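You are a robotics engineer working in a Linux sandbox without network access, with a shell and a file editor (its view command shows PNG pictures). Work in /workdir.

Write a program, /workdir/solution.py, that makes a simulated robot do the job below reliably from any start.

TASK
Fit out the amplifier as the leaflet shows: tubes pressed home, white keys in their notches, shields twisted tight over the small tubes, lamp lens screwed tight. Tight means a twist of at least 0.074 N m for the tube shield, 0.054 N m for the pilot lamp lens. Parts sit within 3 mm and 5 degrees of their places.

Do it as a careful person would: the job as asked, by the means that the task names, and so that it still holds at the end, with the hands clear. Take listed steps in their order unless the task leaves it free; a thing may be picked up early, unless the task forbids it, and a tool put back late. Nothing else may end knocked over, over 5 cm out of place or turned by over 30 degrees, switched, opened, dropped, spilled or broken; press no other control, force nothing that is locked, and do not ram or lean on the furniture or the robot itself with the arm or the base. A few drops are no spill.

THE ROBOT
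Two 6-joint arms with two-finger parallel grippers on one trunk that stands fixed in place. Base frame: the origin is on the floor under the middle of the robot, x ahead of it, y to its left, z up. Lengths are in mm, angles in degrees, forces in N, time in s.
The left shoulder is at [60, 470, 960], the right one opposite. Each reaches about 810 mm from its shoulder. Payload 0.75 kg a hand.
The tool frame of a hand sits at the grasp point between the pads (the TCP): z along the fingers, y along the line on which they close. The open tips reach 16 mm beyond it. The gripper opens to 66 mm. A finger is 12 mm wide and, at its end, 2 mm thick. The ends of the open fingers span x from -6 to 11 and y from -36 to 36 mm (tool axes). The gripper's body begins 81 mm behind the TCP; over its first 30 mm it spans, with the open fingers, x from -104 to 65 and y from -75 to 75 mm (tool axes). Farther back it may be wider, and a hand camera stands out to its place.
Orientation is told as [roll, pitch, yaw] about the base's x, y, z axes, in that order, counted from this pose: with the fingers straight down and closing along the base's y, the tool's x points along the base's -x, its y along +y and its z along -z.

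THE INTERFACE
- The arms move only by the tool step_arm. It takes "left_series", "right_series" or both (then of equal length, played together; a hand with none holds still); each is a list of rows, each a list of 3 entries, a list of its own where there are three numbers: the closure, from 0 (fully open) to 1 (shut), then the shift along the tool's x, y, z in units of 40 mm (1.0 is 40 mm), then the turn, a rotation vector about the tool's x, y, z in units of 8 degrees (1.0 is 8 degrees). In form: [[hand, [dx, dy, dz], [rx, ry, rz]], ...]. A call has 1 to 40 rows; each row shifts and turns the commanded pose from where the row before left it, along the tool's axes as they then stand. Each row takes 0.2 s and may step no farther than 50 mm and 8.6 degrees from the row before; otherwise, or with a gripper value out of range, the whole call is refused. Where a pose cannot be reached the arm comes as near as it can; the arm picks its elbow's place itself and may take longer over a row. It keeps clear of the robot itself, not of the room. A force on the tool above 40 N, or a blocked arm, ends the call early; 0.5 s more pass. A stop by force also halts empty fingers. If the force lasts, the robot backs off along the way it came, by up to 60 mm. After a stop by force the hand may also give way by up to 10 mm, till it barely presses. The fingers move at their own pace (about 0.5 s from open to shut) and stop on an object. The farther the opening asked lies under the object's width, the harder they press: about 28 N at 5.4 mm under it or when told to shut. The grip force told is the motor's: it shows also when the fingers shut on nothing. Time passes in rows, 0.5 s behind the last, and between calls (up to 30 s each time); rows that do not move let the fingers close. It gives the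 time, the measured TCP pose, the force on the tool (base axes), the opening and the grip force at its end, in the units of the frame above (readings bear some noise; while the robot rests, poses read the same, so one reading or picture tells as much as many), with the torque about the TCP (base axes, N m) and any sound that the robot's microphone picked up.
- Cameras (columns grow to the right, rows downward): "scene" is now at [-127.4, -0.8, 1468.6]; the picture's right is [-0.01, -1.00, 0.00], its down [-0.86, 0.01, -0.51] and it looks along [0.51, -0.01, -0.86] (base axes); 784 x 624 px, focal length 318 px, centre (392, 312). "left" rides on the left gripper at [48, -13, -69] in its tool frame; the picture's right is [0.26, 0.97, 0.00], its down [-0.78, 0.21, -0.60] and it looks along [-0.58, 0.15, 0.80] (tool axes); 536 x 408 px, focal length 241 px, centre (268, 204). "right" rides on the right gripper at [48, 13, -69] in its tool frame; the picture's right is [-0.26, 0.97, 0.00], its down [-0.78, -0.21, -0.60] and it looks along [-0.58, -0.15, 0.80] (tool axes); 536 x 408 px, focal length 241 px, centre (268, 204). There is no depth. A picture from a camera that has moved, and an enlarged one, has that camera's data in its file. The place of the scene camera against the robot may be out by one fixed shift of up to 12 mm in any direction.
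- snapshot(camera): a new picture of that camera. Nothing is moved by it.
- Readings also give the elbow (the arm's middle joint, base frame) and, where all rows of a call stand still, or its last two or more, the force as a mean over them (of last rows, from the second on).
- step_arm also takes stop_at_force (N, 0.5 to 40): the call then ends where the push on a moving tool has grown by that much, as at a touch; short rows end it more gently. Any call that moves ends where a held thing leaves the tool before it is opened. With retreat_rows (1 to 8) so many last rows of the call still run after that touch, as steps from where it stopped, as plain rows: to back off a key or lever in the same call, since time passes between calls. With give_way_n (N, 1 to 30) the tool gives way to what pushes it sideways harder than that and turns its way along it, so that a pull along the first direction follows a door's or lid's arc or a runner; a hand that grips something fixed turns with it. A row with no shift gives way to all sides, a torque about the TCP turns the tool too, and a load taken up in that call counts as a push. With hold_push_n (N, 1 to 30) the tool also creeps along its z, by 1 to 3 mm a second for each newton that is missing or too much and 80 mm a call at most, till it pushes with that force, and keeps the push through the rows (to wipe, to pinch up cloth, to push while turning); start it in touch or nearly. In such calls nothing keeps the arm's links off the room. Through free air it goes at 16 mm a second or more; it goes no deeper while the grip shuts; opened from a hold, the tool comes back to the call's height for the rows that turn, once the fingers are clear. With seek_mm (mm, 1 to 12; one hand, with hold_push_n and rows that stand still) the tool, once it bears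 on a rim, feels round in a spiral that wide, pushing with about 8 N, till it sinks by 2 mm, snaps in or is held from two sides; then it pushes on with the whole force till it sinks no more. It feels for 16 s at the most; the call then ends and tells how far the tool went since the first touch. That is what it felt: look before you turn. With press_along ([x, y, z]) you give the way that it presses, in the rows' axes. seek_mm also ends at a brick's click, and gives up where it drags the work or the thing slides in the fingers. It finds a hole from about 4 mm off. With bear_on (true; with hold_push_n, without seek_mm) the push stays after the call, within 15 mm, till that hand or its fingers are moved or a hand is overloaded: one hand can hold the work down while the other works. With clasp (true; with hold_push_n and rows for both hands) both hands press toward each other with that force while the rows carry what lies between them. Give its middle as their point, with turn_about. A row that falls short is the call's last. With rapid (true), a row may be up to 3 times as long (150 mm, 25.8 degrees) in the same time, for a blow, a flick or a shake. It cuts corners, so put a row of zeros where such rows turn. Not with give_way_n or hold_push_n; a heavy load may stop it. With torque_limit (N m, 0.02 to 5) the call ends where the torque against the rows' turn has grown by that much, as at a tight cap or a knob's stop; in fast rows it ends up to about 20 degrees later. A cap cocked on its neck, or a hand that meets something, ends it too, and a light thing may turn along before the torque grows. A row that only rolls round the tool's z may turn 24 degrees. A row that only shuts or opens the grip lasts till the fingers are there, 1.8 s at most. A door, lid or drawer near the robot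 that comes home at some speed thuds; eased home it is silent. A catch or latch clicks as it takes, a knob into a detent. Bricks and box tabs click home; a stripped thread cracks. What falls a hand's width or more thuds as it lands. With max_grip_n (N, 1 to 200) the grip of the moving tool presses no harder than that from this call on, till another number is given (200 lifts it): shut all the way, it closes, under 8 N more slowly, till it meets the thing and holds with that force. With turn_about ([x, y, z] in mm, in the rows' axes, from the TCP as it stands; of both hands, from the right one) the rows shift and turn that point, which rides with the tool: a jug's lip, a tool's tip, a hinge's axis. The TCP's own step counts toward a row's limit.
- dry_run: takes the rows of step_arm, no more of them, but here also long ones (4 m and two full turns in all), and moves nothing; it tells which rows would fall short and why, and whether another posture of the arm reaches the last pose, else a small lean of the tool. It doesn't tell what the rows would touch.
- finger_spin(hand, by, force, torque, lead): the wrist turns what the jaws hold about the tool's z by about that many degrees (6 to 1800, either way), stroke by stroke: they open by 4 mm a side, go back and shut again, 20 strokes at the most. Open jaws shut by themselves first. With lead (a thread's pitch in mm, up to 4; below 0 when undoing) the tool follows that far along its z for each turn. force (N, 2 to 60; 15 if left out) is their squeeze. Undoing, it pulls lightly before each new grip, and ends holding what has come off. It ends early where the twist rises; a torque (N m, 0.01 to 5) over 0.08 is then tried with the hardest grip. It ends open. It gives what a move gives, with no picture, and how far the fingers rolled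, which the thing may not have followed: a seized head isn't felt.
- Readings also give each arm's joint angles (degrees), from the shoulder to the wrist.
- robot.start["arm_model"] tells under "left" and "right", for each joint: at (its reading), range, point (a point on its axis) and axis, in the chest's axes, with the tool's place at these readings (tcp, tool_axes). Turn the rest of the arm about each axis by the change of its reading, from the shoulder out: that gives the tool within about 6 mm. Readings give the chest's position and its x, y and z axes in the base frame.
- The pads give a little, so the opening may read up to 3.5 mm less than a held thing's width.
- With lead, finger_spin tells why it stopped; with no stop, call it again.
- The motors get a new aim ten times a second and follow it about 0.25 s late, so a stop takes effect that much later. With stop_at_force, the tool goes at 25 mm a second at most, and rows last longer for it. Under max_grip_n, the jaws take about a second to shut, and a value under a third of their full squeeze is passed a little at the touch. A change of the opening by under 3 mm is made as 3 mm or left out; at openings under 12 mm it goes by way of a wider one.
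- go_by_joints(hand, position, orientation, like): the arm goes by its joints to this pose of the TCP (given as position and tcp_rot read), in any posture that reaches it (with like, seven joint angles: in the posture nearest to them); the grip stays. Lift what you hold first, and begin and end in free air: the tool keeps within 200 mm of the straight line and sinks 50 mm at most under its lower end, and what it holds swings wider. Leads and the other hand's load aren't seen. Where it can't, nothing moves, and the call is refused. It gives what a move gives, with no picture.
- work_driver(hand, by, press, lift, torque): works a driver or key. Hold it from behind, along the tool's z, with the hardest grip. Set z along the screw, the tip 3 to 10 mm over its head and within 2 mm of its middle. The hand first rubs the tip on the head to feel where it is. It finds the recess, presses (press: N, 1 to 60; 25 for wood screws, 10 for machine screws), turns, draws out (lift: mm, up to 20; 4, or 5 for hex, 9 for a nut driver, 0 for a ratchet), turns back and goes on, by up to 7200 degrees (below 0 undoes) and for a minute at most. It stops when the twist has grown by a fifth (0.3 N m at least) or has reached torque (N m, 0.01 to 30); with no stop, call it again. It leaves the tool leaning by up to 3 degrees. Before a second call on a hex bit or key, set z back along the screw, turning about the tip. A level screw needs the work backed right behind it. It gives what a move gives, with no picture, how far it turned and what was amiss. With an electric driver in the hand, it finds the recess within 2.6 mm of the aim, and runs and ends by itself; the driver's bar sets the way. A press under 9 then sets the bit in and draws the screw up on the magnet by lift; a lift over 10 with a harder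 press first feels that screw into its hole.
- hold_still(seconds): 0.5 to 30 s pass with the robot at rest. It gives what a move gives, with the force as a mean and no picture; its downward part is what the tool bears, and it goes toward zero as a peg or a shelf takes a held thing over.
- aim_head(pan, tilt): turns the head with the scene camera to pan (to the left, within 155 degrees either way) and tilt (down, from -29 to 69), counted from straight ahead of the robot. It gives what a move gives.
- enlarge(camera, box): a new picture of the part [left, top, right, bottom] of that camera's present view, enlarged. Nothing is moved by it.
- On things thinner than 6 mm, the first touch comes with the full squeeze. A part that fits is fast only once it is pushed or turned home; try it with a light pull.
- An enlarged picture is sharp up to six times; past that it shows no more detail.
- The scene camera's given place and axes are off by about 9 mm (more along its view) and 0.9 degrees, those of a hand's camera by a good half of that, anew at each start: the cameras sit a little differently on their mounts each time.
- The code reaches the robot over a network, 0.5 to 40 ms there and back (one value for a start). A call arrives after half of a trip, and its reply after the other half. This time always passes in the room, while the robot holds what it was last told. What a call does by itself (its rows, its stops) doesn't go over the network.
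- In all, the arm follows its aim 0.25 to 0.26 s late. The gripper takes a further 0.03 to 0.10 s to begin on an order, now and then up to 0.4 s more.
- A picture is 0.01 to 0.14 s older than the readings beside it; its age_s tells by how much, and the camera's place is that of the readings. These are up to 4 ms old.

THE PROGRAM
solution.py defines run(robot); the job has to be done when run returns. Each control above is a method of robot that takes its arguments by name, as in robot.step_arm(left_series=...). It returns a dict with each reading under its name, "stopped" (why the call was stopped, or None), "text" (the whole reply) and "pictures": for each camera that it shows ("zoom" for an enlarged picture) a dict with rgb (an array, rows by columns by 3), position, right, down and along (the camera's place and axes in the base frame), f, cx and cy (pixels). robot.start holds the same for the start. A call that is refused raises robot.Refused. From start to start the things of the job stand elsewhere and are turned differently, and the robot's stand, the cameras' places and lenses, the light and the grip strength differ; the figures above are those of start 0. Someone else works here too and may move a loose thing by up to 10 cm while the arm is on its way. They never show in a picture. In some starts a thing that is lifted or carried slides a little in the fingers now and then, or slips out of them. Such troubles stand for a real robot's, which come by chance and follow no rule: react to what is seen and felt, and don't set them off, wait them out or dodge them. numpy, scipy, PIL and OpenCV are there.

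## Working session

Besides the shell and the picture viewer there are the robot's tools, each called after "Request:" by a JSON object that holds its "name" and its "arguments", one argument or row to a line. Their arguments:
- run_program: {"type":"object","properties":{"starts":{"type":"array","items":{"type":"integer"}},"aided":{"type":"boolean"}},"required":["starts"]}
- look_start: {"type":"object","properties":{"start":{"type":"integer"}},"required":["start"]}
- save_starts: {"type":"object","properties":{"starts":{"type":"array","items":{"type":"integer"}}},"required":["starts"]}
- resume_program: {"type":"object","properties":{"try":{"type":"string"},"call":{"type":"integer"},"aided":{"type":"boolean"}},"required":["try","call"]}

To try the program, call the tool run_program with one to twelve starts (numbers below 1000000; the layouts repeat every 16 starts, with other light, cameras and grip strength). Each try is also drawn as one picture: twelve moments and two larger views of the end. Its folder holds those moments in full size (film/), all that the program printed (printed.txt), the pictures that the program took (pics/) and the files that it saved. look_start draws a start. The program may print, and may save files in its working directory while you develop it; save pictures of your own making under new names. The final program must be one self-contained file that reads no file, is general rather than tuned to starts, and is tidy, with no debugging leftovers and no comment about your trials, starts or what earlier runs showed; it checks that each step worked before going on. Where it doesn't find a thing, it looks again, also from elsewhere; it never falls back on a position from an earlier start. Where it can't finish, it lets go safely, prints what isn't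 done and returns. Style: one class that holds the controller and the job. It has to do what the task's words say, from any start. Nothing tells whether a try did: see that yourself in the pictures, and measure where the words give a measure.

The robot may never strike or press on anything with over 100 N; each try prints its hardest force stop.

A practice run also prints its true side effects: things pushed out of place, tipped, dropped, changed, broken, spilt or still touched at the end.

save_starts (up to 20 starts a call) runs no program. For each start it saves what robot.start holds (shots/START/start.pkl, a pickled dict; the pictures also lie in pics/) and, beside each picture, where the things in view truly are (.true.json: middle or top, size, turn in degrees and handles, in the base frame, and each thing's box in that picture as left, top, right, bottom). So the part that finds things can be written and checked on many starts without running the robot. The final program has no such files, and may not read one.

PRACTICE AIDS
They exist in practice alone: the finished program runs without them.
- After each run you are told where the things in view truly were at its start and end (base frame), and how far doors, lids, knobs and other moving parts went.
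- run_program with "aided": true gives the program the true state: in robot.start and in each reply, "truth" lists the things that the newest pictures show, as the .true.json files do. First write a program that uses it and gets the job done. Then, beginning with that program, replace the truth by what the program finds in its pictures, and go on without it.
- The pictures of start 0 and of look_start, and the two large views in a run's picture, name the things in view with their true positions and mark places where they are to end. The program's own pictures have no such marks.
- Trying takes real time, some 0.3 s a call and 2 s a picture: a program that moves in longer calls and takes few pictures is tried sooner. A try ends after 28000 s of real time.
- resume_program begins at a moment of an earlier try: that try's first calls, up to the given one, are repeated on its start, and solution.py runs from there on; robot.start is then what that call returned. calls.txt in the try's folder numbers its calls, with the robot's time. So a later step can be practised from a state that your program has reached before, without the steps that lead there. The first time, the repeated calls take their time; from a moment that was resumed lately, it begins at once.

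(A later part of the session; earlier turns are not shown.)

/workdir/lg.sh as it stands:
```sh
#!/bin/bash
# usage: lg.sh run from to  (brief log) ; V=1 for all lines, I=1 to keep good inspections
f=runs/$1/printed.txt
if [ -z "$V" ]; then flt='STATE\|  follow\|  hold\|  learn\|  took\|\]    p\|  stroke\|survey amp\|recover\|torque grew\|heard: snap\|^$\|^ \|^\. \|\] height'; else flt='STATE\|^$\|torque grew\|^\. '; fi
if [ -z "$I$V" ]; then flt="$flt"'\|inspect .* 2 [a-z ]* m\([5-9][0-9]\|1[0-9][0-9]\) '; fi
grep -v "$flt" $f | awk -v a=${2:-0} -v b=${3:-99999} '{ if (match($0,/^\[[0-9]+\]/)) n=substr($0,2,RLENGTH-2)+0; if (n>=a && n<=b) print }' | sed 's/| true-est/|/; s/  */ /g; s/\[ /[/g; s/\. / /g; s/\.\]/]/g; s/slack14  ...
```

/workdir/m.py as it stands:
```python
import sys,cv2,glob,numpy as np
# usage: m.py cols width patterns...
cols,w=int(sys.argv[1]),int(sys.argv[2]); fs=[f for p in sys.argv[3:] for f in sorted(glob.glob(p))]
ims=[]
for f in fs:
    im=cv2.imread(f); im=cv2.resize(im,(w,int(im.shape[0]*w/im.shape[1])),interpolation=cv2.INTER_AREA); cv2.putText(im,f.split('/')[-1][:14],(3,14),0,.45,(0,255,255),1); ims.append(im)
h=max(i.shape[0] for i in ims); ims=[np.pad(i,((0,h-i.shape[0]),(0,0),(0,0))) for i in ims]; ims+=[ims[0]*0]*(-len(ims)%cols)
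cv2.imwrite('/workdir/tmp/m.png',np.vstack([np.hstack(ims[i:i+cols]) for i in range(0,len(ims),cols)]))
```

Request:
{"name": "run_program", "arguments": {
  "starts": [56,57,58,59,60,61,63,86]
}}

```text
start 56: the program ran to its end; ended at 1407 s after 969 calls; force stops 0; side effects: none; picture: runs/056_start56/film.png
truly, at the start (base frame, mm): amplifier chassis middle [624.0, -67.0, 801.0], turned -90.0 degrees; power tube middle [627.0, 317.0, 793.0], turned -49.0 degrees; power tube middle [629.0, 250.0, 793.0], turned -144.0 degrees; rectifier tube middle [630.0, 178.0, 787.0], turned -64.0 degrees; small glass tube middle [569.0, 317.0, 779.0], turned -89.0 degrees; small glass tube middle [570.0, 247.0, 779.0], turned -89.0 degrees; small glass tube middle [526.0, 180.0, 750.0], turned 73.0 degrees; tube shield middle [564.0, -351.0, 763.0], turned 107.0 degrees; tube shield middle [611.0, -380.0, 763.0], turned 75.0 degrees; tube shield middle [442.0, -409.0, 754.0], turned -175.0 degrees; pilot lamp lens middle [591.0, -444.0, 749.0], turned -76.0 degrees; shield board middle [593.0, -346.0, 744.0], turned -94.0 degrees
truly, at the end (base frame, mm): amplifier chassis middle [624.0, -67.0, 801.0], turned -90.0 degrees; power tube middle [660.0, -9.0, 841.0], turned -88.0 degrees; power tube middle [660.0, -67.0, 841.0], turned -90.0 degrees; rectifier tube middle [660.0, -125.0, 835.0], turned -89.0 degrees; small glass tube middle [584.0, -92.0, 824.0], turned 117.0 degrees; tube shield middle [584.0, -22.0, 827.0], turned 72.0 degrees; tube shield middle [584.0, -92.0, 827.0], turned 107.0 degrees; tube shield middle [584.0, 48.0, 827.0], turned 123.0 degrees; pilot lamp lens middle [584.0, -177.0, 808.0], turned -169.0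 degrees
12 (right hand): the torque grew by the amount asked; the commanded pose is now the measured on
[931]    stroke [-0.  -1.2 -0.2] -50 F[1.8 0.9 1.2] M[-0.16, 0.08, -0.04] w17.0 g29.8
[944]   stop: step_arm stopped in row 3 (right hand): the torque grew by the amount asked; the commanded pose is now the measured one
[944]    stroke [-0.3 -1.3 -3.8] -4 F[-5.3 -1.1  0.7] M[0.1, -0.22, -0.16] w16.6 g30.0
[945]   turned 1134 True
[947] STATE review tube shield 1 t=1383 cpu=200
[954] height tube shield 1 -0.4 m0.60/157 
[954] STATE review tube shield 2 t=1390 cpu=201
[958] height tube shield 2 -1.2 m0.49/153 
[958] STATE review tube shield 3 t=1394 cpu=202
[962] height tube shield 3 0.0 m0.60/154 
[962] STATE review pilot lamp lens t=1398 cpu=203
[966] height pilot lamp lens -0.8 m0.61/129 
[966] STATE park  t=1402 cpu=204
[966] STATE park  t=1402 cpu=204
[969] STATE park  t=1407 cpu=204
[969] STATE park  t=1407 cpu=204
The amplifier is fitted out.
[969] END t 1407.3 cpu 204 troubles 0 []
.                                                                                                                                                                                                                                                                                                                                                                                                                                                                                                                                                                                                                                                                                                                                                                                                                                                                                                                                                                                                                                                                                                                                                                                                                                                                                                                                                                                                                                                 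                                                                                                           .

start 57: the program ran to its end; ended at 1187 s after 815 calls; force stops 0; side effects: none; picture: runs/056_start57/film.png
truly, at the start (base frame, mm): amplifier chassis middle [520.0, -15.0, 801.0], turned -90.0 degrees; power tube middle [524.0, 380.0, 793.0], turned -48.0 degrees; power tube middle [527.0, 313.0, 793.0], turned -143.0 degrees; rectifier tube middle [530.0, 241.0, 787.0], turned -63.0 degrees; small glass tube middle [390.0, 288.0, 750.0], turned -23.0 degrees; small glass tube middle [468.0, 309.0, 779.0], turned -88.0 degrees; small glass tube middle [418.0, 412.0, 750.0], turned 79.0 degrees; tube shield middle [591.0, -253.0, 753.0], turned -15.0 degrees; tube shield middle [478.0, -283.0, 763.0], turned 79.0 degrees; tube shield middle [443.0, -355.0, 762.0], turned -57.0 degrees; pilot lamp lens middle [487.0, -374.0, 758.0], turned 33.0 degrees; shield board middle [505.0, -305.0, 744.0], turned -90.0 degrees; tube holder middle [500.0, 310.0, 749.0], turned -88.0 degrees
truly, at the end (base frame, mm): amplifier chassis middle [520.0, -15.0, 801.0], turned -90.0 degrees; power tube middle [556.0, -15.0, 841.0], turned -91.0 degrees; power tube middle [556.0, 43.0, 841.0], turned -90.0 degrees; rectifier tube middle [556.0, -73.0, 835.0], turned -91.0 degrees; tube shield middle [480.0, -40.0, 827.0], turned 150.0 degrees; tube shield middle [480.0, 30.0, 827.0], turned 88.0 degrees; tube shield middle [480.0, 100.0, 827.0], turned 121.0 degrees; pilot lamp lens middle [480.0, -125.0, 808.0], turned 33.0 degrees
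 5 (right hand): the torque grew by the amount asked; the commanded pose is now the measured one
[779]    stroke [-0.6 -0.7  0.3] -20 F[1.3 1.6 6.2] M[-0.16, 0.09, -0.15] w16.7 g26.9
[788]   stop: step_arm stopped in row 6 (right hand): the torque grew by the amount asked; the commanded pose is now the measured one
[788]    stroke [ 0.8  0.1 -0.4] -21 F[1.9 1.5 7. ] M[-0.16, 0.19, -0.11] w17.0 g26.8
[789]   turned 1120 True
[791] STATE review tube shield 1 t=1161 cpu=155
[799] height tube shield 1 -0.3 m0.47/155 
[799] STATE review tube shield 2 t=1169 cpu=156
[803] height tube shield 2 0.7 m0.51/152 
[803] STATE review tube shield 3 t=1173 cpu=158
[807] height tube shield 3 -0.4 m0.51/150 
[807] STATE review pilot lamp lens t=1177 cpu=159
[811] height pilot lamp lens -2.4 m0.52/129 
[811] STATE park  t=1182 cpu=160
[811] STATE park  t=1182 cpu=160
[815] STATE park  t=1187 cpu=160
[815] STATE park  t=1187 cpu=160
The amplifier is fitted out.
[815] END t 1187.2 cpu 160 troubles 0 []
.                                                                                                                                                                                                                                                                                                                                                                                                                                                                                                                                                                                                                                                                                                                                                                                                                                                                                                                                                                                                                                                                                                                                                                                                                                                                                                                                                                                                                                                          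                                                                                                  .

start 58: the program ran to its end; ended at 1329 s after 909 calls; force stops 0; side effects: none; picture: runs/056_start58/film.png
truly, at the start (base frame, mm): amplifier chassis middle [520.0, -15.0, 801.0], turned -90.0 degrees; power tube middle [488.0, 431.0, 754.0], turned 93.0 degrees; power tube middle [532.0, 297.0, 793.0], turned -145.0 degrees; rectifier tube middle [531.0, 224.0, 787.0], turned -65.0 degrees; small glass tube middle [557.0, 411.0, 750.0], turned -91.0 degrees; small glass tube middle [433.0, 182.0, 750.0], turned -17.0 degrees; small glass tube middle [473.0, 225.0, 779.0], turned -90.0 degrees; tube shield middle [578.0, -249.0, 753.0], turned 0.0 degrees; tube shield middle [477.0, -208.0, 760.0], turned 53.0 degrees; tube shield middle [452.0, -495.0, 754.0], turned -109.0 degrees; pilot lamp lens middle [450.0, -286.0, 758.0], turned -139.0 degrees; shield board middle [505.0, -305.0, 744.0], turned -90.0 degrees; tube holder middle [505.0, 295.0, 749.0], turned -90.0 degrees
truly, at the end (base frame, mm): amplifier chassis middle [517.0, -18.0, 801.0], turned -91.0 degrees; power tube middle [553.0, -18.0, 841.0], turned -91.0 degrees; power tube middle [554.0, 40.0, 841.0], turned -89.0 degrees; rectifier tube middle [552.0, -76.0, 835.0], turned -91.0 degrees; tube shield middle [477.0, -42.0, 827.0], turned 114.0 degrees; tube shield middle [478.0, 28.0, 827.0], turned 154.0 degrees; tube shield middle [479.0, 98.0, 827.0], turned 89.0 degrees; pilot lamp lens middle [476.0, -127.0, 808.0], turned -149.0 degrees
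 3 (right hand): the torque grew by the amount asked; the commanded pose is now the measured one
[873]    stroke [-0.8 -0.5 -0.7] -9 F[ 0.2 -0.3  0.6] M[-0.08, 0.01, -0.11] w17.9 g26.9
[882]   stop: step_arm stopped in row 3 (right hand): the torque grew by the amount asked; the commanded pose is now the measured one
[882]    stroke [-1.1 -0.8 -0.8] -4 F[1.7 2.  2.8] M[-0.22, 0.05, -0.14] w17.9 g26.9
[883]   turned 1091 True
[885] STATE review tube shield 1 t=1302 cpu=183
[893] height tube shield 1 0.2 m0.48/153 
[893] STATE review tube shield 2 t=1310 cpu=184
[897] height tube shield 2 -0.0 m0.51/151 
[897] STATE review tube shield 3 t=1314 cpu=185
[901] height tube shield 3 -0.2 m0.52/153 
[901] STATE review pilot lamp lens t=1318 cpu=186
[905] height pilot lamp lens 1.4 m0.56/129 
[905] STATE park  t=1323 cpu=188
[905] STATE park  t=1323 cpu=188
[909] STATE park  t=1329 cpu=188
[909] STATE park  t=1329 cpu=188
The amplifier is fitted out.
[909] END t 1328.9 cpu 188 troubles 0 []
.                                                                                                                                                                                                                                                                                                                                                                                                                                                                                                                                                                                                                                                                                                                                                                                                                                                                                                                                                                                                                                                                                                                                                                                                                                                                                                                                                                                                                                                          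                                                                                                  .

start 59: the program ran to its end; ended at 1593 s after 1138 calls; force stops 2, the hardest at 48 N; side effects: none; picture: runs/056_start59/film.png
truly, at the start (base frame, mm): amplifier chassis middle [520.0, -65.0, 801.0], turned -90.0 degrees; power tube middle [531.0, 314.0, 793.0], turned -50.0 degrees; power tube middle [532.0, 247.0, 793.0], turned -145.0 degrees; rectifier tube middle [585.0, 194.0, 755.0], turned 169.0 degrees; small glass tube middle [473.0, 315.0, 779.0], turned -90.0 degrees; small glass tube middle [473.0, 245.0, 779.0], turned -90.0 degrees; small glass tube middle [407.0, 173.0, 751.0], turned 149.0 degrees; tube shield middle [473.0, -290.0, 763.0], turned -48.0 degrees; tube shield middle [578.0, -418.0, 753.0], turned 0.0 degrees; tube shield middle [525.0, -290.0, 763.0], turned 161.0 degrees; pilot lamp lens middle [578.0, -268.0, 749.0], turned 27.0 degrees; tube holder middle [505.0, 245.0, 749.0], turned -90.0 degrees; shield board middle [505.0, -355.0, 744.0], turned -90.0 degrees; yellow patch lead middle [641.0, -410.0, 748.0]; red patch lead middle [642.0, 280.0, 748.0]; amplifier leaflet middle [761.0, -67.0, 873.0], turned -89.0 degrees
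truly, at the end (base frame, mm): amplifier chassis middle [509.0, -75.0, 801.0], turned -94.0 degrees; power tube middle [544.0, -77.0, 841.0], turned -95.0 degrees; power tube middle [549.0, -19.0, 841.0], turned -93.0 degrees; rectifier tube middle [613.0, -87.0, 757.0], turned 11.0 degrees; tube shield middle [472.0, -27.0, 827.0], turned 68.0 degrees; tube shield middle [477.0, 43.0, 827.0], turned 151.0 degrees; tube shield middle [467.0, -97.0, 827.0], turned 87.0 degrees; pilot lamp lens middle [644.0, -265.0, 749.0], turned 32.0 degrees; shield board middle [504.0, -355.0, 744.0], turned -90.0 degrees; yellow patch lead middle [641.0, -410.0, 748.0]; amplifier leaflet middle [761.0, -67.0, 873.0], turned -89.0 degrees; green patch lead middle [719.0, -410.0, 748.0]; black cable mat middle [680.0, -435.0, 742.0], turned -90.0 degrees; yellow plug middle [621.0, -516.0, 751.0], turned 0.0 degrees; yellow plug middle [661.0, -516.0, 751.0], turned 0.0 degrees; green plug middle [699.0, -516.0, 751.0], turned 0.0 degrees
07 F[4.  4.7 7.8] M[-0.09, 0.22, -0.09] w25.6 g26.2
[1098]   stop: step_arm stopped in row 4 (right hand): the torque grew by the amount asked; the commanded pose is now the measured one
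[1098]    stroke [-0.5 -0.8 -1.2] -13 F[-0.7 -1.3  0.3] M[0.06, -0.15, -0.07] w25.6 g23.8
[1099]   turned 120 True
[1101] STATE advance pilot lamp lens t=1548 cpu=308
[1101] take lens right cost 4/6 depth5 beta40 camv slack14 -> seat
[1108]   follow m0.42/24 [-2.  -2.6 -0.1] 
[1110]   follow m0.03/120 [0.5 0.6 0.1] 
Trouble: the lens is no longer where it was
[1110] recover
[1112] STATE survey  t=1560 cpu=309
[1118] survey amp [504.4 -74.9] -4.3 [array([474., 239.]), array([ 493., -355.])]
[1118] STATE search  t=1564 cpu=312
[1138] inspect [ 569. -268.  750.] 3 lens m86 linf [ 634. -264.  747.] tilt0  
[1138] STATE advance pilot lamp lens t=1593 cpu=325
Trouble: there is no way to grasp the lens
[1138] recover
[1138] ABORT
[1138] END t 1592.8 cpu 325 troubles 9 ['rectifier tube', 'pilot lamp lens']
.                                                                                                                                                                                                                                                                                                                                                                                                                                                                                                                                                                                                                                                                                                                                                                                                                                                                                                                                                                                                                                                                                                                                                                                                                                                                                                                                                                                                                                                                                                                                                            .

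start 60: the program ran to its end; ended at 1429 s after 977 calls; force stops 0; side effects: none; picture: runs/056_start60/film.png
truly, at the start (base frame, mm): amplifier chassis middle [530.0, -10.0, 801.0], turned -92.0 degrees; power tube middle [465.0, 422.0, 755.0], turned -90.0 degrees; power tube middle [529.0, 303.0, 793.0], turned -143.0 degrees; rectifier tube middle [530.0, 231.0, 787.0], turned -63.0 degrees; small glass tube middle [468.0, 370.0, 779.0], turned -88.0 degrees; small glass tube middle [470.0, 300.0, 779.0], turned -88.0 degrees; small glass tube middle [472.0, 230.0, 779.0], turned -88.0 degrees; tube shield middle [439.0, -310.0, 763.0], turned 60.0 degrees; tube shield middle [515.0, -385.0, 763.0], turned 73.0 degrees; tube shield middle [494.0, -269.0, 763.0], turned -170.0 degrees; pilot lamp lens middle [431.0, -239.0, 749.0], turned -132.0 degrees; shield board middle [495.0, -324.0, 744.0], turned -102.0 degrees; yellow patch lead middle [641.0, -360.0, 748.0]; black cable mat middle [680.0, -385.0, 742.0], turned -90.0 degrees; amplifier leaflet middle [766.0, -9.0, 873.0], turned -94.0 degrees; yellow plug middle [621.0, -466.0, 751.0], turned 0.0 degrees
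truly, at the end (base frame, mm): amplifier chassis middle [530.0, -10.0, 801.0], turned -92.0 degrees; power tube middle [566.0, -12.0, 841.0], turned -90.0 degrees; power tube middle [568.0, 47.0, 841.0], turned -95.0 degrees; rectifier tube middle [564.0, -70.0, 835.0], turned -93.0 degrees; small glass tube middle [491.0, 36.0, 824.0], turned -95.0 degrees; small glass tube middle [489.0, -34.0, 824.0], turned -92.0 degrees; small glass tube middle [494.0, 106.0, 824.0], turned -96.0 degrees; tube shield middle [494.0, 106.0, 827.0], turned 86.0 degrees; tube shield middle [491.0, 36.0, 827.0], turned 86.0 degrees; tube shield middle [489.0, -34.0, 827.0], turned 77.0 degrees; pilot lamp lens middle [486.0, -119.0, 808.0], turned -133.0 degrees
w 3 (right hand): the torque grew by the amount asked; the commanded pose is now the measured one
[940]    stroke [ 0.2  0.  -0.7] -3 F[-2.  -1.5 -0.6] M[0.11, -0.26, -0.12] w17.9 g26.2
[950]   stop: step_arm stopped in row 3 (right hand): the torque grew by the amount asked; the commanded pose is now the measured one
[950]    stroke [-0.7 -0.6 -0.8] -8 F[2.  1.4 1.1] M[-0.1, 0.18, -0.11] w17.9 g25.8
[951]   turned 1207 True
[953] STATE review tube shield 1 t=1402 cpu=238
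[960] height tube shield 1 -0.2 m0.54/154 
[960] STATE review tube shield 2 t=1410 cpu=240
[964] height tube shield 2 -0.4 m0.50/155 
[964] STATE review tube shield 3 t=1414 cpu=241
[968] height tube shield 3 0.1 m0.53/151 
[968] STATE review pilot lamp lens t=1418 cpu=242
[974] height pilot lamp lens 0.7 m0.53/129 
[974] STATE park  t=1425 cpu=243
[974] STATE park  t=1425 cpu=243
[977] STATE park  t=1429 cpu=244
[977] STATE park  t=1429 cpu=244
The amplifier is fitted out.
[977] END t 1429.3 cpu 244 troubles 0 []
.                                                                                                                                                                                                                                                                                                                                                                                                                                                                                                                                                                                                                                                                                                                                                                                                                                                                                                                                                                                                                                                                                                                                                                                                                                                                                                                                                                                                                                                                                                                                                            .

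start 61: the program ran to its end; ended at 1556 s after 1047 calls; force stops 0; side effects: none; picture: runs/056_start61/film.png
truly, at the start (base frame, mm): amplifier chassis middle [520.0, -15.0, 801.0], turned -90.0 degrees; power tube middle [462.0, 428.0, 755.0], turned 96.0 degrees; power tube middle [583.0, 317.0, 756.0], turned -176.0 degrees; rectifier tube middle [531.0, 224.0, 787.0], turned -65.0 degrees; small glass tube middle [432.0, 190.0, 750.0], turned 23.0 degrees; small glass tube middle [433.0, 327.0, 750.0], turned 6.0 degrees; small glass tube middle [422.0, 271.0, 750.0], turned 134.0 degrees; tube shield middle [468.0, -353.0, 763.0], turned -180.0 degrees; tube shield middle [460.0, -241.0, 762.0], turned 65.0 degrees; tube shield middle [572.0, -461.0, 754.0], turned -39.0 degrees; pilot lamp lens middle [529.0, -259.0, 758.0], turned 85.0 degrees; tube holder middle [505.0, 295.0, 749.0], turned -90.0 degrees; shield board middle [505.0, -305.0, 744.0], turned -90.0 degrees; red patch lead middle [642.0, 330.0, 748.0]
truly, at the end (base frame, mm): amplifier chassis middle [520.0, -15.0, 801.0], turned -90.0 degrees; power tube middle [556.0, 43.0, 841.0], turned -91.0 degrees; power tube middle [556.0, -15.0, 841.0], turned -89.0 degrees; rectifier tube middle [556.0, -73.0, 835.0], turned -89.0 degrees; tube shield middle [480.0, 30.0, 827.0], turned 99.0 degrees; tube shield middle [480.0, 100.0, 827.0], turned -18.0 degrees; tube shield middle [480.0, -40.0, 827.0], turned 106.0 degrees; pilot lamp lens middle [480.0, -125.0, 808.0], turned 24.0 degrees
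e torque grew by the amount asked; the commanded pose is now the measured on
[1009]    stroke [ 0.2 -0.4 -0.3] -65 F[ 0.9  1.4 -0.1] M[-0.05, 0.02, -0.15] w17.9 g30.8
[1020]   stop: step_arm stopped in row 3 (right hand): the torque grew by the amount asked; the commanded pose is now the measured one
[1020]    stroke [-0.5 -1.1 -0.9] -5 F[-2.2 -1.  -0.4] M[0.01, -0.09, -0.09] w16.7 g31.2
[1021]   turned 1149 True
[1023] STATE review tube shield 1 t=1529 cpu=274
[1030] height tube shield 1 0.2 m0.59/154 
[1030] STATE review tube shield 2 t=1536 cpu=275
[1034] height tube shield 2 -0.9 m0.49/154 
[1034] STATE review tube shield 3 t=1541 cpu=276
[1038] height tube shield 3 0.1 m0.60/152 
[1038] STATE review pilot lamp lens t=1545 cpu=277
[1044] height pilot lamp lens 0.8 m0.56/129 
[1044] STATE park  t=1552 cpu=279
[1044] STATE park  t=1552 cpu=279
[1047] STATE park  t=1556 cpu=279
[1047] STATE park  t=1556 cpu=279
The amplifier is fitted out.
[1047] END t 1556.2 cpu 279 troubles 0 []
.                                                                                                                                                                                                                                                                                                                                                                                                                                                                                                                                                                                                                                                                                                                                                                                                                                                                                                                                                                                                                                                                                                                                                                                                                                                                                                                                                                                                                                                          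                                                                                                  .

start 63: the program ran to its end; ended at 1614 s after 1105 calls; force stops 0; side effects: none; picture: runs/056_start63/film.png
truly, at the start (base frame, mm): amplifier chassis middle [570.0, 35.0, 801.0], turned -90.0 degrees; power tube middle [523.0, 518.0, 754.0], turned 180.0 degrees; power tube middle [582.0, 347.0, 793.0], turned -145.0 degrees; rectifier tube middle [638.0, 238.0, 755.0], turned -22.0 degrees; small glass tube middle [606.0, 528.0, 751.0], turned 92.0 degrees; small glass tube middle [510.0, 213.0, 750.0], turned -90.0 degrees; small glass tube middle [456.0, 308.0, 750.0], turned -144.0 degrees; tube shield middle [483.0, -264.0, 761.0], turned -144.0 degrees; tube shield middle [491.0, -322.0, 762.0], turned -36.0 degrees; tube shield middle [546.0, -259.0, 763.0], turned 158.0 degrees; pilot lamp lens middle [505.0, -213.0, 758.0], turned -59.0 degrees; shield board middle [548.0, -266.0, 744.0], turned -91.0 degrees
truly, at the end (base frame, mm): amplifier chassis middle [570.0, 35.0, 801.0], turned -90.0 degrees; power tube middle [606.0, 35.0, 841.0], turned -91.0 degrees; power tube middle [606.0, 93.0, 841.0], turned -91.0 degrees; rectifier tube middle [606.0, -23.0, 835.0], turned -91.0 degrees; small glass tube middle [530.0, 10.0, 824.0], turned 24.0 degrees; tube shield middle [530.0, 150.0, 827.0], turned 94.0 degrees; tube shield middle [530.0, 80.0, 827.0], turned 128.0 degrees; tube shield middle [530.0, 10.0, 827.0], turned 16.0 degrees; pilot lamp lens middle [530.0, -75.0, 808.0], turned -71.0 degrees
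hand): the torque grew by the amount asked; the commanded pose is now the measured on
[1066]    stroke [0.7 0.  2.4] -96 F[1.3 2.5 4.6] M[-0.19, 0.1, -0.1] w17.0 g22.9
[1080]   stop: step_arm stopped in row 3 (right hand): the torque grew by the amount asked; the commanded pose is now the measured one
[1080]    stroke [ 0.6 -0.   1.9] -4 F[-4.5 -2.6  0.6] M[0.14, -0.21, -0.15] w16.7 g27.2
[1081]   turned 1089 True
[1083] STATE review tube shield 1 t=1590 cpu=283
[1090] height tube shield 1 0.2 m0.58/156 
[1090] STATE review tube shield 2 t=1596 cpu=284
[1094] height tube shield 2 0.3 m0.61/156 
[1094] STATE review tube shield 3 t=1600 cpu=285
[1098] height tube shield 3 0.5 m0.54/152 
[1098] STATE review pilot lamp lens t=1604 cpu=286
[1102] height pilot lamp lens 0.2 m0.61/129 
[1102] STATE park  t=1608 cpu=287
[1102] STATE park  t=1608 cpu=287
[1105] STATE park  t=1614 cpu=287
[1105] STATE park  t=1614 cpu=287
The amplifier is fitted out.
[1105] END t 1613.6 cpu 287 troubles 2 []
.                                                                                                                                                                                                                                                                                                                                                                                                                                                                                                                                                                                                                                                                                                                                                                                                                                                                                                                                                                                                                                                                                                                                                                                                                                                                                                                                                                                                                                                          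                                                                                                  .

start 86: the program ran to its end; ended at 1560 s after 1048 calls; force stops 0; side effects: none; picture: runs/056_start86/film.png
truly, at the start (base frame, mm): amplifier chassis middle [570.0, -65.0, 801.0], turned -90.0 degrees; power tube middle [582.0, 313.0, 793.0], turned -50.0 degrees; power tube middle [582.0, 246.0, 793.0], turned -145.0 degrees; rectifier tube middle [561.0, 116.0, 755.0], turned -96.0 degrees; small glass tube middle [475.0, 224.0, 750.0], turned 158.0 degrees; small glass tube middle [633.0, 145.0, 750.0], turned -111.0 degrees; small glass tube middle [478.0, 172.0, 750.0], turned -100.0 degrees; tube shield middle [537.0, -418.0, 763.0], turned 65.0 degrees; tube shield middle [509.0, -258.0, 760.0], turned 40.0 degrees; tube shield middle [626.0, -391.0, 761.0], turned -101.0 degrees; pilot lamp lens middle [538.0, -384.0, 758.0], turned -173.0 degrees; tube holder middle [555.0, 245.0, 749.0], turned -90.0 degrees
truly, at the end (base frame, mm): amplifier chassis middle [570.0, -65.0, 801.0], turned -90.0 degrees; power tube middle [606.0, -7.0, 841.0], turned -90.0 degrees; power tube middle [606.0, -65.0, 841.0], turned -90.0 degrees; rectifier tube middle [606.0, -123.0, 835.0], turned -92.0 degrees; small glass tube middle [530.0, 50.0, 824.0], turned 152.0 degrees; small glass tube middle [530.0, -90.0, 824.0], turned -130.0 degrees; small glass tube middle [530.0, -20.0, 824.0], turned -179.0 degrees; tube shield middle [530.0, -20.0, 827.0], turned 49.0 degrees; tube shield middle [530.0, -90.0, 827.0], turned 134.0 degrees; tube shield middle [530.0, 50.0, 827.0], turned 93.0 degrees; pilot lamp lens middle [530.0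, -175.0, 808.0], turned 173.0 degrees
he torque grew by the amount asked; the commanded pose is now the measured on
[1011]    stroke [-0.2 -0.4 -1.2] -38 F[2.2 1.9 3.2] M[-0.11, 0.14, -0.08] w16.9 g26.4
[1020]   stop: step_arm stopped in row 2 (right hand): the torque grew by the amount asked; the commanded pose is now the measured one
[1020]    stroke [-0.5 -0.9 -0. ] -1 F[ 1.1  1.4 -0.5] M[0.0, -0.17, -0.09] w17.6 g25.4
[1021]   turned 1117 True
[1023] STATE review tube shield 1 t=1533 cpu=265
[1031] height tube shield 1 -0.1 m0.49/154 
[1031] STATE review tube shield 2 t=1541 cpu=266
[1035] height tube shield 2 -0.2 m0.48/153 
[1035] STATE review tube shield 3 t=1545 cpu=268
[1039] height tube shield 3 -0.2 m0.58/154 
[1039] STATE review pilot lamp lens t=1549 cpu=269
[1045] height pilot lamp lens -0.2 m0.57/129 
[1045] STATE park  t=1556 cpu=270
[1045] STATE park  t=1556 cpu=270
[1048] STATE park  t=1560 cpu=270
[1048] STATE park  t=1560 cpu=270
The amplifier is fitted out.
[1048] END t 1560.1 cpu 270 troubles 2 []
.                                                                                                                                                                                                                                                                                                                                                                                                                                                                                                                                                                                                                                                                                                                                                                                                                                                                                                                                                                                                                                                                                                                                                                                                                                                                                                                                                                                                                   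                                                                                                                                         .
```

```bash
cd /workdir && W=150 ./lg.sh 056_start59 | head -120
```

```text
[107] inspect [523 315 793] 3 power m87 [525 316 792] tilt0 key -140 True 
[221] take power left cost 3/5 depth2 beta40 -> seat
[262] check_key [0.2 -0.1 0.1 0 0 -0.1] True 
[262] take power left cost 2/7 depth9 beta60 -> seat
[306] check_key [-0 0.1 -0 0 0 -0.8] True 
[306] slide left cost 8 [-24.8 -14.3 0 ]
[326] slid [-18.9 -7 0.3 -0.3 -0.7 -3.1]
[374] take rectifier left cost 2/17 depth5 beta60 -> stand
[420] inspect [326 -1 778] 3 rectifier m106 [326 -2 778] tilt0 key 42 True 
[420] take rectifier right cost 3/7 depth2 beta30 -> seat
[462] check_key [0.3 0 0.2 0 0 -6.3] False 
[462] take rectifier right cost 2/3 depth2 beta40 -> seat
[472] stop: step_arm stopped in row 8 (right hand): the arm was blocked; the commanded pose is now the measured one
[472] heard: pop
[491] stop: step_arm stopped in row 2 (right hand): it sank and bears again, or is held from two sides; the commanded pose is now t
[491] seek 11 [-5.2 -4.9 -0.2 0.4 1.8 0.6]
[499] check_key [-0.5 -0.3 -0.2 0 0 13.4] False 
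[499] take rectifier right cost 4/4 depth3 beta30 -> seat
[509] heard: pop
[531] stop: step_arm stopped in row 2 (right hand): it sank and bears again, or is held from two sides; the commanded pose is now t
[531] seek 6 [0.7 -4.1 4.6 -0.9 0.2 0.3]
[550] AMP MOVED [-5.4 -3.4 0 0 0 -2.2]
[550] check_key [-7.6 -4.5 0 0 0 -6.5] False 
[550] take rectifier right cost 2/4 depth4 beta60 -> seat
[561] stop: step_arm stopped in row 7 (right hand): the arm was blocked; the commanded pose is now the measured one
[562] stop: go_by_joints stopped (right hand): the force on the tool passed its limit at 40 N (the readings are from after the stop); t
Trouble: the arm was stopped on its way
[563] stop: step_arm stopped in row 7 (right hand): the arm was blocked; the commanded pose is now the measured one
[564] stop: go_by_joints stopped (right hand): the force on the tool passed its limit at 48 N (the readings are from after the stop); t
Trouble: the rectifier slipped out of the fingers
[566] heard: pop
[573] AMP MOVED [-6.1 -6.6 0 0 0 -1.9]
[583] inspect [502 -132 825] 2 lens m9 [534 -138 802] tilt23 REJECT 
[601] inspect [583 360 763] 2 small m7 l16 [600 367 750] tilt93 REJECT 
Trouble: there is no way to grasp the rectifier
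Trouble: there is no way to grasp the rectifier
Trouble: there is no way to grasp the rectifier
Trouble: there is no way to grasp the rectifier
Trouble: there is no way to grasp the rectifier
[774] take small left cost 0/0 depth1 beta20 -> seat
[804] take small left cost 0/0 depth2 beta30 -> seat
[834] take small left cost 2/3 depth7 beta50 -> seat
[873] stop: step_arm stopped in row 2 (left hand): it sank and bears again, or is held from two sides; the commanded pose is now th
[873] seek 6 [-2.6 0.3 1.4 -0.5 -0.7 -0.3]
[879] take shield right cost 6/10 depth12 beta80 -> seat
[943] tighten shield 1 left 120 tilt30
[959] turned 94 True
[961] take shield right cost 7/12 depth7 beta90 -> seat
[1014] tighten shield 2 right 120 tilt30
[1030] turned 146 True
[1032] take shield right cost 5/9 depth7 beta90 -> seat
[1082] tighten shield 3 right 120 tilt10
[1099] turned 120 True
[1101] take lens right cost 4/6 depth5 beta40 -> seat
Trouble: the lens is no longer where it was
[1138] inspect [569 -268 750] 3 lens m86 [634 -264 747] tilt0 
Trouble: there is no way to grasp the lens
[1138] ABORT
[1138] END t 1592.8 cpu 325 troubles 9 ['rectifier tube', 'pilot lamp lens']
```

```bash
cd /workdir && for s in 56 57 58 60 61 63 86; do echo == $s; W=130 ./lg.sh 056_start$s | grep -v "tighten\|turned .* True\|take .* cost [0-9]/[0-9] \|inspect .* m[5-9][0-9] \|inspect .* m1[0-9][0-9] "; done
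```

```text
== 56
[217] take power left cost 0/23 depth1 beta20 -> stand
[267] take power right cost 1/11 depth5 beta70 -> seat
[311] check_key [0.1 -0.1 0 0 0 1.3] True 
[311] take power left cost 0/15 depth1 beta20 -> stand
[389] check_key [0.2 -0 0 0 0 -0.1] True 
[389] take rectifier left cost 0/14 depth2 beta30 -> stand
[464] check_key [0 -0.1 -0 0 0 -0.4] True 
[526] slide left cost 13 [24.8 14.3 0 ]
[547] slid [16.6 9.4 -0.6 -0.1 -0.9 2 ]
[560] take small left cost 5/18 depth11 beta70 -> stand
The amplifier is fitted out.
[969] END t 1407.3 cpu 204 troubles 0 []
== 57
[256] check_key [0.1 0.1 0.1 0 0 -0.7] True 
[296] check_key [0.1 0 0.1 0 0 -1.8] True 
[296] take rectifier left cost 3/11 depth11 beta70 -> seat
[338] check_key [0.1 0.1 -0 0 0 -1.3] True 
[404] stop: step_arm stopped in row 2 (left hand): it sank and bears again, or is held from two sides; the commanded pose is now t
[404] seek 6 [4.3 0.3 0.7 -0 1 -0.2]
[408] slide left cost 8 [24.8 -14.3 0 ]
[427] slid [15.4 -4 -0.5 0 -1.3 -5.1]
[625] take shield right cost 6/12 depth7 beta100 -> seat
[725] stop: step_arm stopped in row 2 (right hand): it sank and bears again, or is held from two sides; the commanded pose is now 
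[725] seek 7 [0.7 1.2 1.8 -0.2 0.2 -0.1]
The amplifier is fitted out.
[815] END t 1187.2 cpu 160 troubles 0 []
== 58
[282] check_key [0.1 0 0.1 0 0 1.2] True 
[282] take power left cost 6/19 depth11 beta70 -> stand
[361] check_key [-0 0.1 -0 0 0 -5.9] False 
[375] heard: pop
[380] AMP MOVED [-3.6 -2.9 0 0 0 -0.6]
[399] check_key [0 -0 0.1 0 0 -1 ] True 
[445] check_key [0.1 0 0 0 0 -0.3] True 
[507] slide left cost 11 [-0 -28.6 0 ]
[527] slid [0.9 -15.7 0.1 -1 -0.9 -1.9]
[650] take shield right cost 10/14 depth11 beta70 -> seat
[728] take shield right cost 11/15 depth15 beta90 -> seat
[821] seek 18 [0 1.3 1.9 -0.5 0.4 -0.2]
The amplifier is fitted out.
[909] END t 1328.9 cpu 188 troubles 0 []
== 60
[249] check_key [0 0 0.2 0 0 -3.5] True 
[249] slide left cost 10 [-14.3 -24.8 0 ]
[268] slid [-10.1 -13 -0.4 0.3 -0.8 0.3]
[332] inspect [534 230 785] 2 small m12 [514 211 770] tilt0 REJECT 
[344] slide left cost 9 [24.8 -14.3 0 ]
[359] slid [19 -6 -0 0.1 -0.6 -4.6]
[419] take power left cost 4/16 depth4 beta50 -> stand
[497] check_key [0 -0 -0 0 0 1.1] True 
[497] take rectifier left cost 4/11 depth11 beta70 -> seat
[542] check_key [0.2 0.1 0 0 0 -0.6] True 
The amplifier is fitted out.
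[977] END t 1429.3 cpu 244 troubles 0 []
== 61
[219] take power left cost 6/19 depth7 beta50 -> stand
[295] check_key [-0 0 -0 0 0 -1.2] True 
[295] slide left cost 14 [-28.6 0 0 ]
[315] slid [-16.9 -1.4 -0.1 0.2 -0.8 7 ]
[380] take power left cost 6/21 depth12 beta80 -> stand
[420] take power left cost 0/12 depth0 beta10 -> stand
[504] check_key [0.1 -0 0 0 0 0.3] True 
[504] take rectifier left cost 3/10 depth11 beta70 -> seat
[542] check_key [0 -0 0 0 0 0.6] True 
[573] slide left cost 9 [24.8 -14.3 0 ]
[590] slid [20 -5.8 0.1 0.2 -0.7 -1.8]
[651] take small left cost 9/11 depth12 beta80 slack9 -> seat
The amplifier is fitted out.
[1047] END t 1556.2 cpu 279 troubles 0 []
== 63
[256] check_key [0.1 0 0 0 0 -0.9] True 
[256] take power left cost 0/13 depth4 beta50 -> stand
[341] check_key [0.1 0 0.1 0 0 -1.7] True 
[341] slide left cost 19 [-28.6 0 0 ]
[363] slid [-12.2 0.7 0.7 -0.7 -0.7 -4.5]
[401] take rectifier left cost 10/48 depth12 beta100 -> lie
[436] take rectifier right cost 0/18 depth4 beta50 -> stand
[488] take rectifier left cost 8/13 depth9 beta60 -> seat
[527] check_key [0.1 0.1 0 0 0 -0.9] True 
[560] take small left cost 11/14 depth12 beta80 -> seat
[596] drag small left cost 25 [-30 0 0] from [512.6 224 748.1]
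[610] stop: step_arm stopped in row 4 (left hand): the held thing left the tool; the commanded pose is now the measured one
[623] take small left cost 21/21 depth9 beta50 slack9 -> seat
Trouble: the small is no longer where it was
[651] take small left cost 19/19 depth6 beta40 slack9 -> seat
[683] take shield right cost 2/16 depth5 beta60 -> stand
Trouble: the lens is no longer where it was
The amplifier is fitted out.
[1105] END t 1613.6 cpu 287 troubles 2 []
== 86
[258] check_key [0.1 0 0 0 0 -0.6] True 
[258] take power left cost 0/12 depth0 beta10 -> stand
[342] check_key [0.1 0.1 -0 0 0 -0.4] True 
[342] drag rectifier left cost 26 [-105 0 0] from [552 114.6 752.5]
[373] take rectifier left cost 0/14 depth4 beta50 -> stand
[461] check_key [0.1 0 0 0 0 -2.8] True 
[461] slide left cost 15 [24.8 14.3 0 ]
[483] slid [15.8 7.2 0.3 0.7 -0.7 -2 ]
Trouble: the small is no longer where it was
[593] take small left cost 10/10 depth11 beta70 cam^ slack9 -> seat
Trouble: there is no way to grasp the small tube
[648] slide left cost 23 [-24.8 14.3 0 ]
[666] slid [-14.5 7.6 1 0.2 -1.2 -5.5]
[678] take small left cost 16/19 depth13 beta70 cam^ -> seat
[868] take shield right cost 9/13 depth7 beta90 -> seat
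The amplifier is fitted out.
[1048] END t 1560.1 cpu 270 troubles 2 []
```

```bash
cd /workdir && V=1 W=150 ./lg.sh 056_start59 420 566 | grep -v "learn\|snap XX"; V=1 W=150 ./lg.sh 056_start58 318 399 | grep -v learn
```

```text
[420] inspect [326 -1 778] 3 rectifier m106 [326 -2 778] tilt0 key 42 True 
[420] take rectifier right cost 3/7 depth2 beta30 -> seat
[429] follow m0.52/119 [1.5 0.2 -0.1] 
[431] follow m0.52/237 [-0 0.2 0.1] 
[437] took F[3.4 9 -0.7] M[-0.08, 0.04, -0.04] w27.4 g33.1 [0 -1.4 0.5 -0.4 0.2 0.2]
[445] hold 66 64 64 [0.5 -0.1 0.1 -0.2 -0.9 0 ] 
[447] hold 48 54 53 [0 0.4 0.1 0.3 0.2 -0 ] 
[453] p0 [0.5 0.3 1.8 0 -0.2 -0 ] F[-1.7 0 0.2] M[0.06, -0.08, -0.01] w27.4 g32.0
[454] heard: snap
[454] p8 [0.5 -0.2 0.9 -0 -0.3 0.2] F[0.7 -1.6 17.6] M[0.0, -0.02, 0.11] w27.4 g32.2
[455] p0 [0.2 -0.1 1 -0 -0.2 0.3] F[-2.7 -0.4 -2.9] M[0.02, -0.37, -0.16] w27.4 g32.8
[462] check_key [0.3 0 0.2 0 0 -6.3] False 
[462] take rectifier right cost 2/3 depth2 beta40 -> seat
[466] follow m0.48/136 [0 0.1 0.2] 
[468] follow m0.48/229 [0.2 -0.1 0.3] 
[472] stop: step_arm stopped in row 8 (right hand): the arm was blocked; the commanded pose is now the measured one
[472] heard: pop
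[472] took F[0.8 0.2 -0.2] M[-0.06, 0.08, -0.09] w27.7 g33.0 [-1.5 0 -0.4 0.1 0.3 -0 ]
[475] hold 55 66 60 17 [0.2 1 -0.5 1.4 -0.7 -2 ] 
[477] hold 62 70 68 24 [0.6 -0.3 0.1 -0.2 -0.4 -0.8] 
[480] p0 [1.3 1.2 10.7 0.2 -0.5 0.4] F[-4.8 -3.7 2.9] M[-0.01, -0.01, 0.09] w27.4 g33.1
[481] p8 [1.7 1.1 10.7 -0.1 -0.7 0.7] F[-4.4 -2 16.8] M[-0.05, -0.09, 0.03] w27.4 g33.0
[485] hold 54 76 77 18 [-3.1 -0.3 -0.5 -0.1 6.7 -0.6] 
[487] hold 80 81 82 24 [-0.2 -0.3 0.1 -0.3 0.5 -1.1] 
[489] p0 [2.9 1.1 14.7 0.6 -1 -0.2] F[-1.8 -3 1.8] M[0.02, 0.0, 0.0] w27.4 g33.3
[490] p8 [3.1 1.3 14.7 0.7 -0.9 -0.1] F[-1.3 0.1 12.9] M[-0.03, -0.03, -0.11] w27.4 g33.0
[491] stop: step_arm stopped in row 2 (right hand): it sank and bears again, or is held from two sides; the commanded pose is now t
[491] seek 11 [-5.2 -4.9 -0.2 0.4 1.8 0.6]
[492] heard: snap
[492] p15 [-5.8 -3.9 -1.3 0.5 1.6 0.7] F[1.4 -0.8 19.2] M[0.1, -0.26, 0.09] w27.4 g32.3
[493] p0 [-5.9 -3.7 -1.4 0.5 1.5 0.7] F[3.1 3.5 -0.1] M[0.01, 0.0, -0.03] w27.4 g32.6
[499] check_key [-0.5 -0.3 -0.2 0 0 13.4] False 
[499] take rectifier right cost 4/4 depth3 beta30 -> seat
[503] follow m0.56/134 [-6.4 -3.4 0.7] 
[505] follow m0.51/236 [0.3 -0.1 -0.1] 
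[509] heard: pop
[509] took F[1.4 1.2 0 ] M[0.05, -0.05, 0.0] w27.4 g33.4 [-1.7 0.3 -2.3 0.1 0.5 -0 ]
[512] hold 86 87 86 28 [0.8 0.2 -0.6 0 -0.6 -13.9] 
[514] hold 78 78 81 31 [0.3 -0.3 -0.2 -0.1 -0.2 -0.8] 
[519] p0 [1.4 -0.1 10.4 0.1 -0.5 0.3] F[-4.9 -5.4 5.3] M[-0.06, -0.08, 0.07] w27.4 g33.3
[520] p8 [1.7 -0.1 10.5 0.1 -0.9 0.6] F[0 -0.1 14.9] M[0.17, -0.19, 0.06] w27.4 g33.0
[524] hold 56 70 71 22 [-0.5 0.3 0.2 -0.1 0.3 1.4] 
[526] hold 66 79 80 28 [-0.7 -1.1 0.3 -1 0.6 -3.2] 
[529] p0 [3.6 0.2 10.9 0 -1.1 0.4] F[0.3 0.6 7.3] M[-0.28, 0.2, 0.03] w27.4 g32.6
[530] p8 [4.7 0.3 10.8 0.1 -1.4 0.6] F[0.5 1.2 17.1] M[-0.1, 0.0, 0.06] w27.4 g33.0
[531] stop: step_arm stopped in row 2 (right hand): it sank and bears again, or is held from two sides; the commanded pose is now t
[531] seek 6 [0.7 -4.1 4.6 -0.9 0.2 0.3]
[532] p6 [0.4 -4.3 4.4 -0.2 0.2 1.8] F[5.4 3.5 3.6] M[-0.14, 0.06, -0.1] w27.0 g33.1
[533] p6 [0.9 -4.7 4.2 -1.6 -0.2 -0.6] F[-9.3 -8.9 9.3] M[-0.23, -0.09, 0.37] w27.0 g33.5
[534] p6 [0.2 -4.3 3.8 0.1 0.3 1.5] F[6 3.1 2.3] M[-0.16, 0.03, -0.14] w27.0 g32.8
[535] p6 [0.2 -4.2 3.9 -1.7 -0.1 -0.1] F[-10.4 -9.7 9.8] M[-0.33, -0.06, 0.47] w27.0 g33.0
[536] p6 [0.5 -4.5 4 -1.5 -0.3 -3.3] F[-9.9 -9.5 9 ] M[-0.1, -0.25, 0.5] w27.0 g32.3
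[537] p6 [0.3 -5.1 4 -1.2 0.1 -7.2] F[-8.9 -9.4 9.3] M[-0.15, -0.06, 0.25] w27.0 g33.1
[538] p6 [0 -5.3 3.9 -1.6 0.1 -9.9] F[-11 -10.1 10 ] M[-0.19, -0.18, 0.3] w27.0 g32.4
[539] p6 [-0.8 -5.2 2.6 -0.2 0.4 -6.6] F[3.3 1.9 3.9] M[-0.26, 0.04, -0.16] w27.0 g33.2
[540] p6 [-1.8 -4.2 0.9 -0.4 0.5 -1 ] F[2.7 1.8 3.3] M[-0.3, 0.05, -0.07] w27.0 g32.7
[541] p15 [-2.9 -4.7 -0 -0.5 0.6 -1 ] F[-0.5 0.7 19.7] M[0.0, -0.16, 0.03] w27.0 g32.6
[542] p22 [-3.8 -4.7 -1.1 -0.7 0.6 -0.6] F[-2 -0.5 28.6] M[-0.06, -0.25, 0.06] w27.0 g32.6
[543] heard: snap
[543] p29 [-6.3 -5.2 -2.6 -1.1 0.9 -0.3] F[-0.3 1.3 32.8] M[-0.24, -0.03, -0.02] w27.0 g33.6
[544] p0 [-6.8 -4.9 -2.9 -1.2 0.9 -0 ] F[-0.6 0.8 -2 ] M[0.18, -0.22, 0.09] w27.0 g33.3
[550] AMP MOVED [-5.4 -3.4 0 0 0 -2.2]
[550] check_key [-7.6 -4.5 0 0 0 -6.5] False 
[550] take rectifier right cost 2/4 depth4 beta60 -> seat
[555] follow m0.37/61 [0 0.1 0 ] 
[557] follow m0.35/202 [1.4 -0.7 -0.6] 
[561] stop: step_arm stopped in row 7 (right hand): the arm was blocked; the commanded pose is now the measured one
[561] took F[3.3 2.4 0.4] M[-0.32, 0.09, -0.2] w27.7 g33.1 [-0.8 -0 -1.1 -0.1 0.4 0.3]
[562] stop: go_by_joints stopped (right hand): the force on the tool passed its limit at 40 N (the readings are from after the stop); t
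Trouble: the arm was stopped on its way
[562] recover
[563] stop: step_arm stopped in row 7 (right hand): the arm was blocked; the commanded pose is now the measured one
[564] stop: go_by_joints stopped (right hand): the force on the tool passed its limit at 48 N (the readings are from after the stop); t
Trouble: the rectifier slipped out of the fingers
[564] recover
[566] heard: pop
[328] inspect [334 -1 784] 3 power m78 [334 -4 783] tilt0 key -25 True 
[328] take power right cost 7/9 depth4 beta50 -> seat
[332] follow m0.63/50 [-1 0.7 0 ] 
[334] follow m0.40/198 [0.8 -0.7 0.1] 
[338] took F[2.7 3.3 -0.8] M[-0.02, -0.03, 0.04] w27.6 g27.0 [-0.3 0 -4 0.3 -0 -0.1]
[346] hold 50 51 37 22 [-0.4 0.3 -0.5 0.5 -0.1 -7.6] 
[348] hold 59 60 61 24 [0.4 -0.2 -0.1 -0.1 -0.4 -0.8] 
[350] p0 [-1.4 -0.1 2.1 -0.1 0.2 0 ] F[-2.3 0 1.7] M[-0.16, 0.3, 0.02] w27.0 g26.9
[351] heard: snap
[351] p8 [-1.5 -0.4 0.9 0.3 -0.1 0.1] F[3.1 5.3 16 ] M[-0.13, 0.1, -0.3] w27.0 g26.4
[352] p0 [-1.8 -0.2 0.9 0.3 -0.1 0.2] F[3.8 5.6 0.6] M[0.02, -0.2, -0.12] w27.0 g27.3
[361] check_key [-0 0.1 -0 0 0 -5.9] False 
[361] take power right cost 0/0 depth2 beta40 -> seat
[369] follow m0.42/104 [-0 0.3 -0.2] 
[371] follow m0.38/232 [0.7 -0 0.1] 
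[375] heard: pop
[375] took F[1.1 2.1 -1.1] M[0.09, -0.07, 0.02] w27.6 g27.1 [-1.6 -1 -3.3 -0.3 0.2 0.1]
[378] hold 47 50 49 25 [0.1 -0.1 -1.1 0.5 0.7 0.3] 
[380] hold 51 49 50 24 [-0.3 0.2 0.2 0.2 0.5 0.6] 
[380] AMP MOVED [-3.6 -2.9 0 0 0 -0.6]
[387] p0 [-3.9 -3.3 2.1 0 0.1 -0.6] F[0 1.1 -0.7] M[-0.05, 0.09, -0.07] w27.6 g27.4
[388] heard: snap
[388] p8 [-2.9 -3.1 0.1 0.4 0.3 -0.7] F[4.5 2.3 9.4] M[0.04, 0.08, -0.07] w27.6 g26.4
[389] p0 [-2.9 -2.8 -0 0.4 0.3 -0.7] F[-2.4 -3.3 -5.4] M[0.1, -0.16, 0.08] w27.6 g27.1
[399] check_key [0 -0 0.1 0 0 -1 ] True 
[399] take rectifier left cost 2/9 depth9 beta60 -> seat
```

```bash
cd /workdir && ls runs/056_start59 | grep "o04[2-9]\|o05[0-5]" | tr '\n' ' '; ls runs/056_start59/pics | grep png | sort -n | awk -F_ '$1>440 && $1<600' | tr '\n' ' '; cat tkey3.py
```

```text
o0420_inspect.jpg o0429_follow.jpg o0431_follow.jpg o0445_align.jpg o0445_hold.jpg o0447_align.jpg o0447_hold.jpg o0466_follow.jpg o0468_follow.jpg o0475_align.jpg o0475_hold.jpg o0477_align.jpg o0477_hold.jpg o0485_align.jpg o0485_hold.jpg o0487_align.jpg o0487_hold.jpg o0503_follow.jpg o0505_follow.jpg o0512_align.jpg o0512_hold.jpg o0514_align.jpg o0514_hold.jpg o0524_align.jpg o0524_hold.jpg o0526_align.jpg o0526_hold.jpg o0555_follow.jpg o0557_follow.jpg 447_zoom.png 455_zoom.png 462_zoom.png 472_zoom.png 474_zoom.png 488_zoom.png 491_zoom.png 506_zoom.png 510_zoom.png 512_zoom.png 520_zoom.png 522_zoom.png 530_zoom.png 532_zoom.png 545_zoom.png 549_zoom.png 551_zoom.png 558_zoom.png 560_zoom.png 571_zoom.png 573_zoom.png 598_zoom.png import re,sys,glob
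for run in sys.argv[1:]:
  for d in sorted(glob.glob(f'runs/{run}*')):
    L=open(d+'/printed.txt').read().split('\n'); cur=None
    for l in L:
        if '] take ' in l: cur=None
        if re.search(r'take (power|rect).*-> seat',l): cur=[l.split()[0]+l.split()[2][:3]+' '+l.split()[3 if 'rect' in l else 4][0]+' '+re.search(r'beta\d+',l)[0]]; print(); print(d[5:],cur[0],end=' ')
        if cur:
            if ' follow ' in l and 'key' in l and len(cur)==1: cur.append(1); print('pre',re.search(r'key(-?\d+)',l)[1],end=' ')
            if ' hold ' in l and 'key' in l: print('h',re.search(r'key(-?\d+)',l)[1],end=' ')
            m=re.search(r' p(\d+) \[(.*?)\]',l)
            if m:
                v=list(map(float,m[2].split())); print(f'p{m[1]}:{v[2]:.1f}/{v[5]:.0f}',end=' ')
            if 'snap' in l: print('SNAP',end=' ')
    print(); print('    final',[re.search(r'key(-?\d+)',l)[1] for l in L if '] height' in l and 'key' in l][-3:],end='')
```

```bash
cd /workdir && R=runs/056_start59; ./py m.py 3 500 $R/o0420_inspect.jpg $R/o0431_follow.jpg $R/o0447_hold.jpg $R/pics/488_zoom.png $R/o0468_follow.jpg $R/o0475_hold.jpg $R/pics/530_zoom.png $R/pics/545_zoom.png $R/o0512_hold.jpg; ./py - <<'E'
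import cv2,numpy as np
R='/workdir/runs/056_start59/'
a=cv2.imread(R+'o0420_inspect.jpg'); print(a.shape)
fs=['o0431_follow.jpg','o0447_hold.jpg','pics/506_zoom.png','o0468_follow.jpg','o0475_hold.jpg','pics/545_zoom.png']
ims=[cv2.resize(cv2.imread(R+f),(536,408)) for f in fs]
cv2.imwrite('/workdir/tmp/m.png',np.vstack([a,np.hstack(ims[:3]),np.hstack(ims[3:])]))
E
```

```text
(408, 1608, 3)
```

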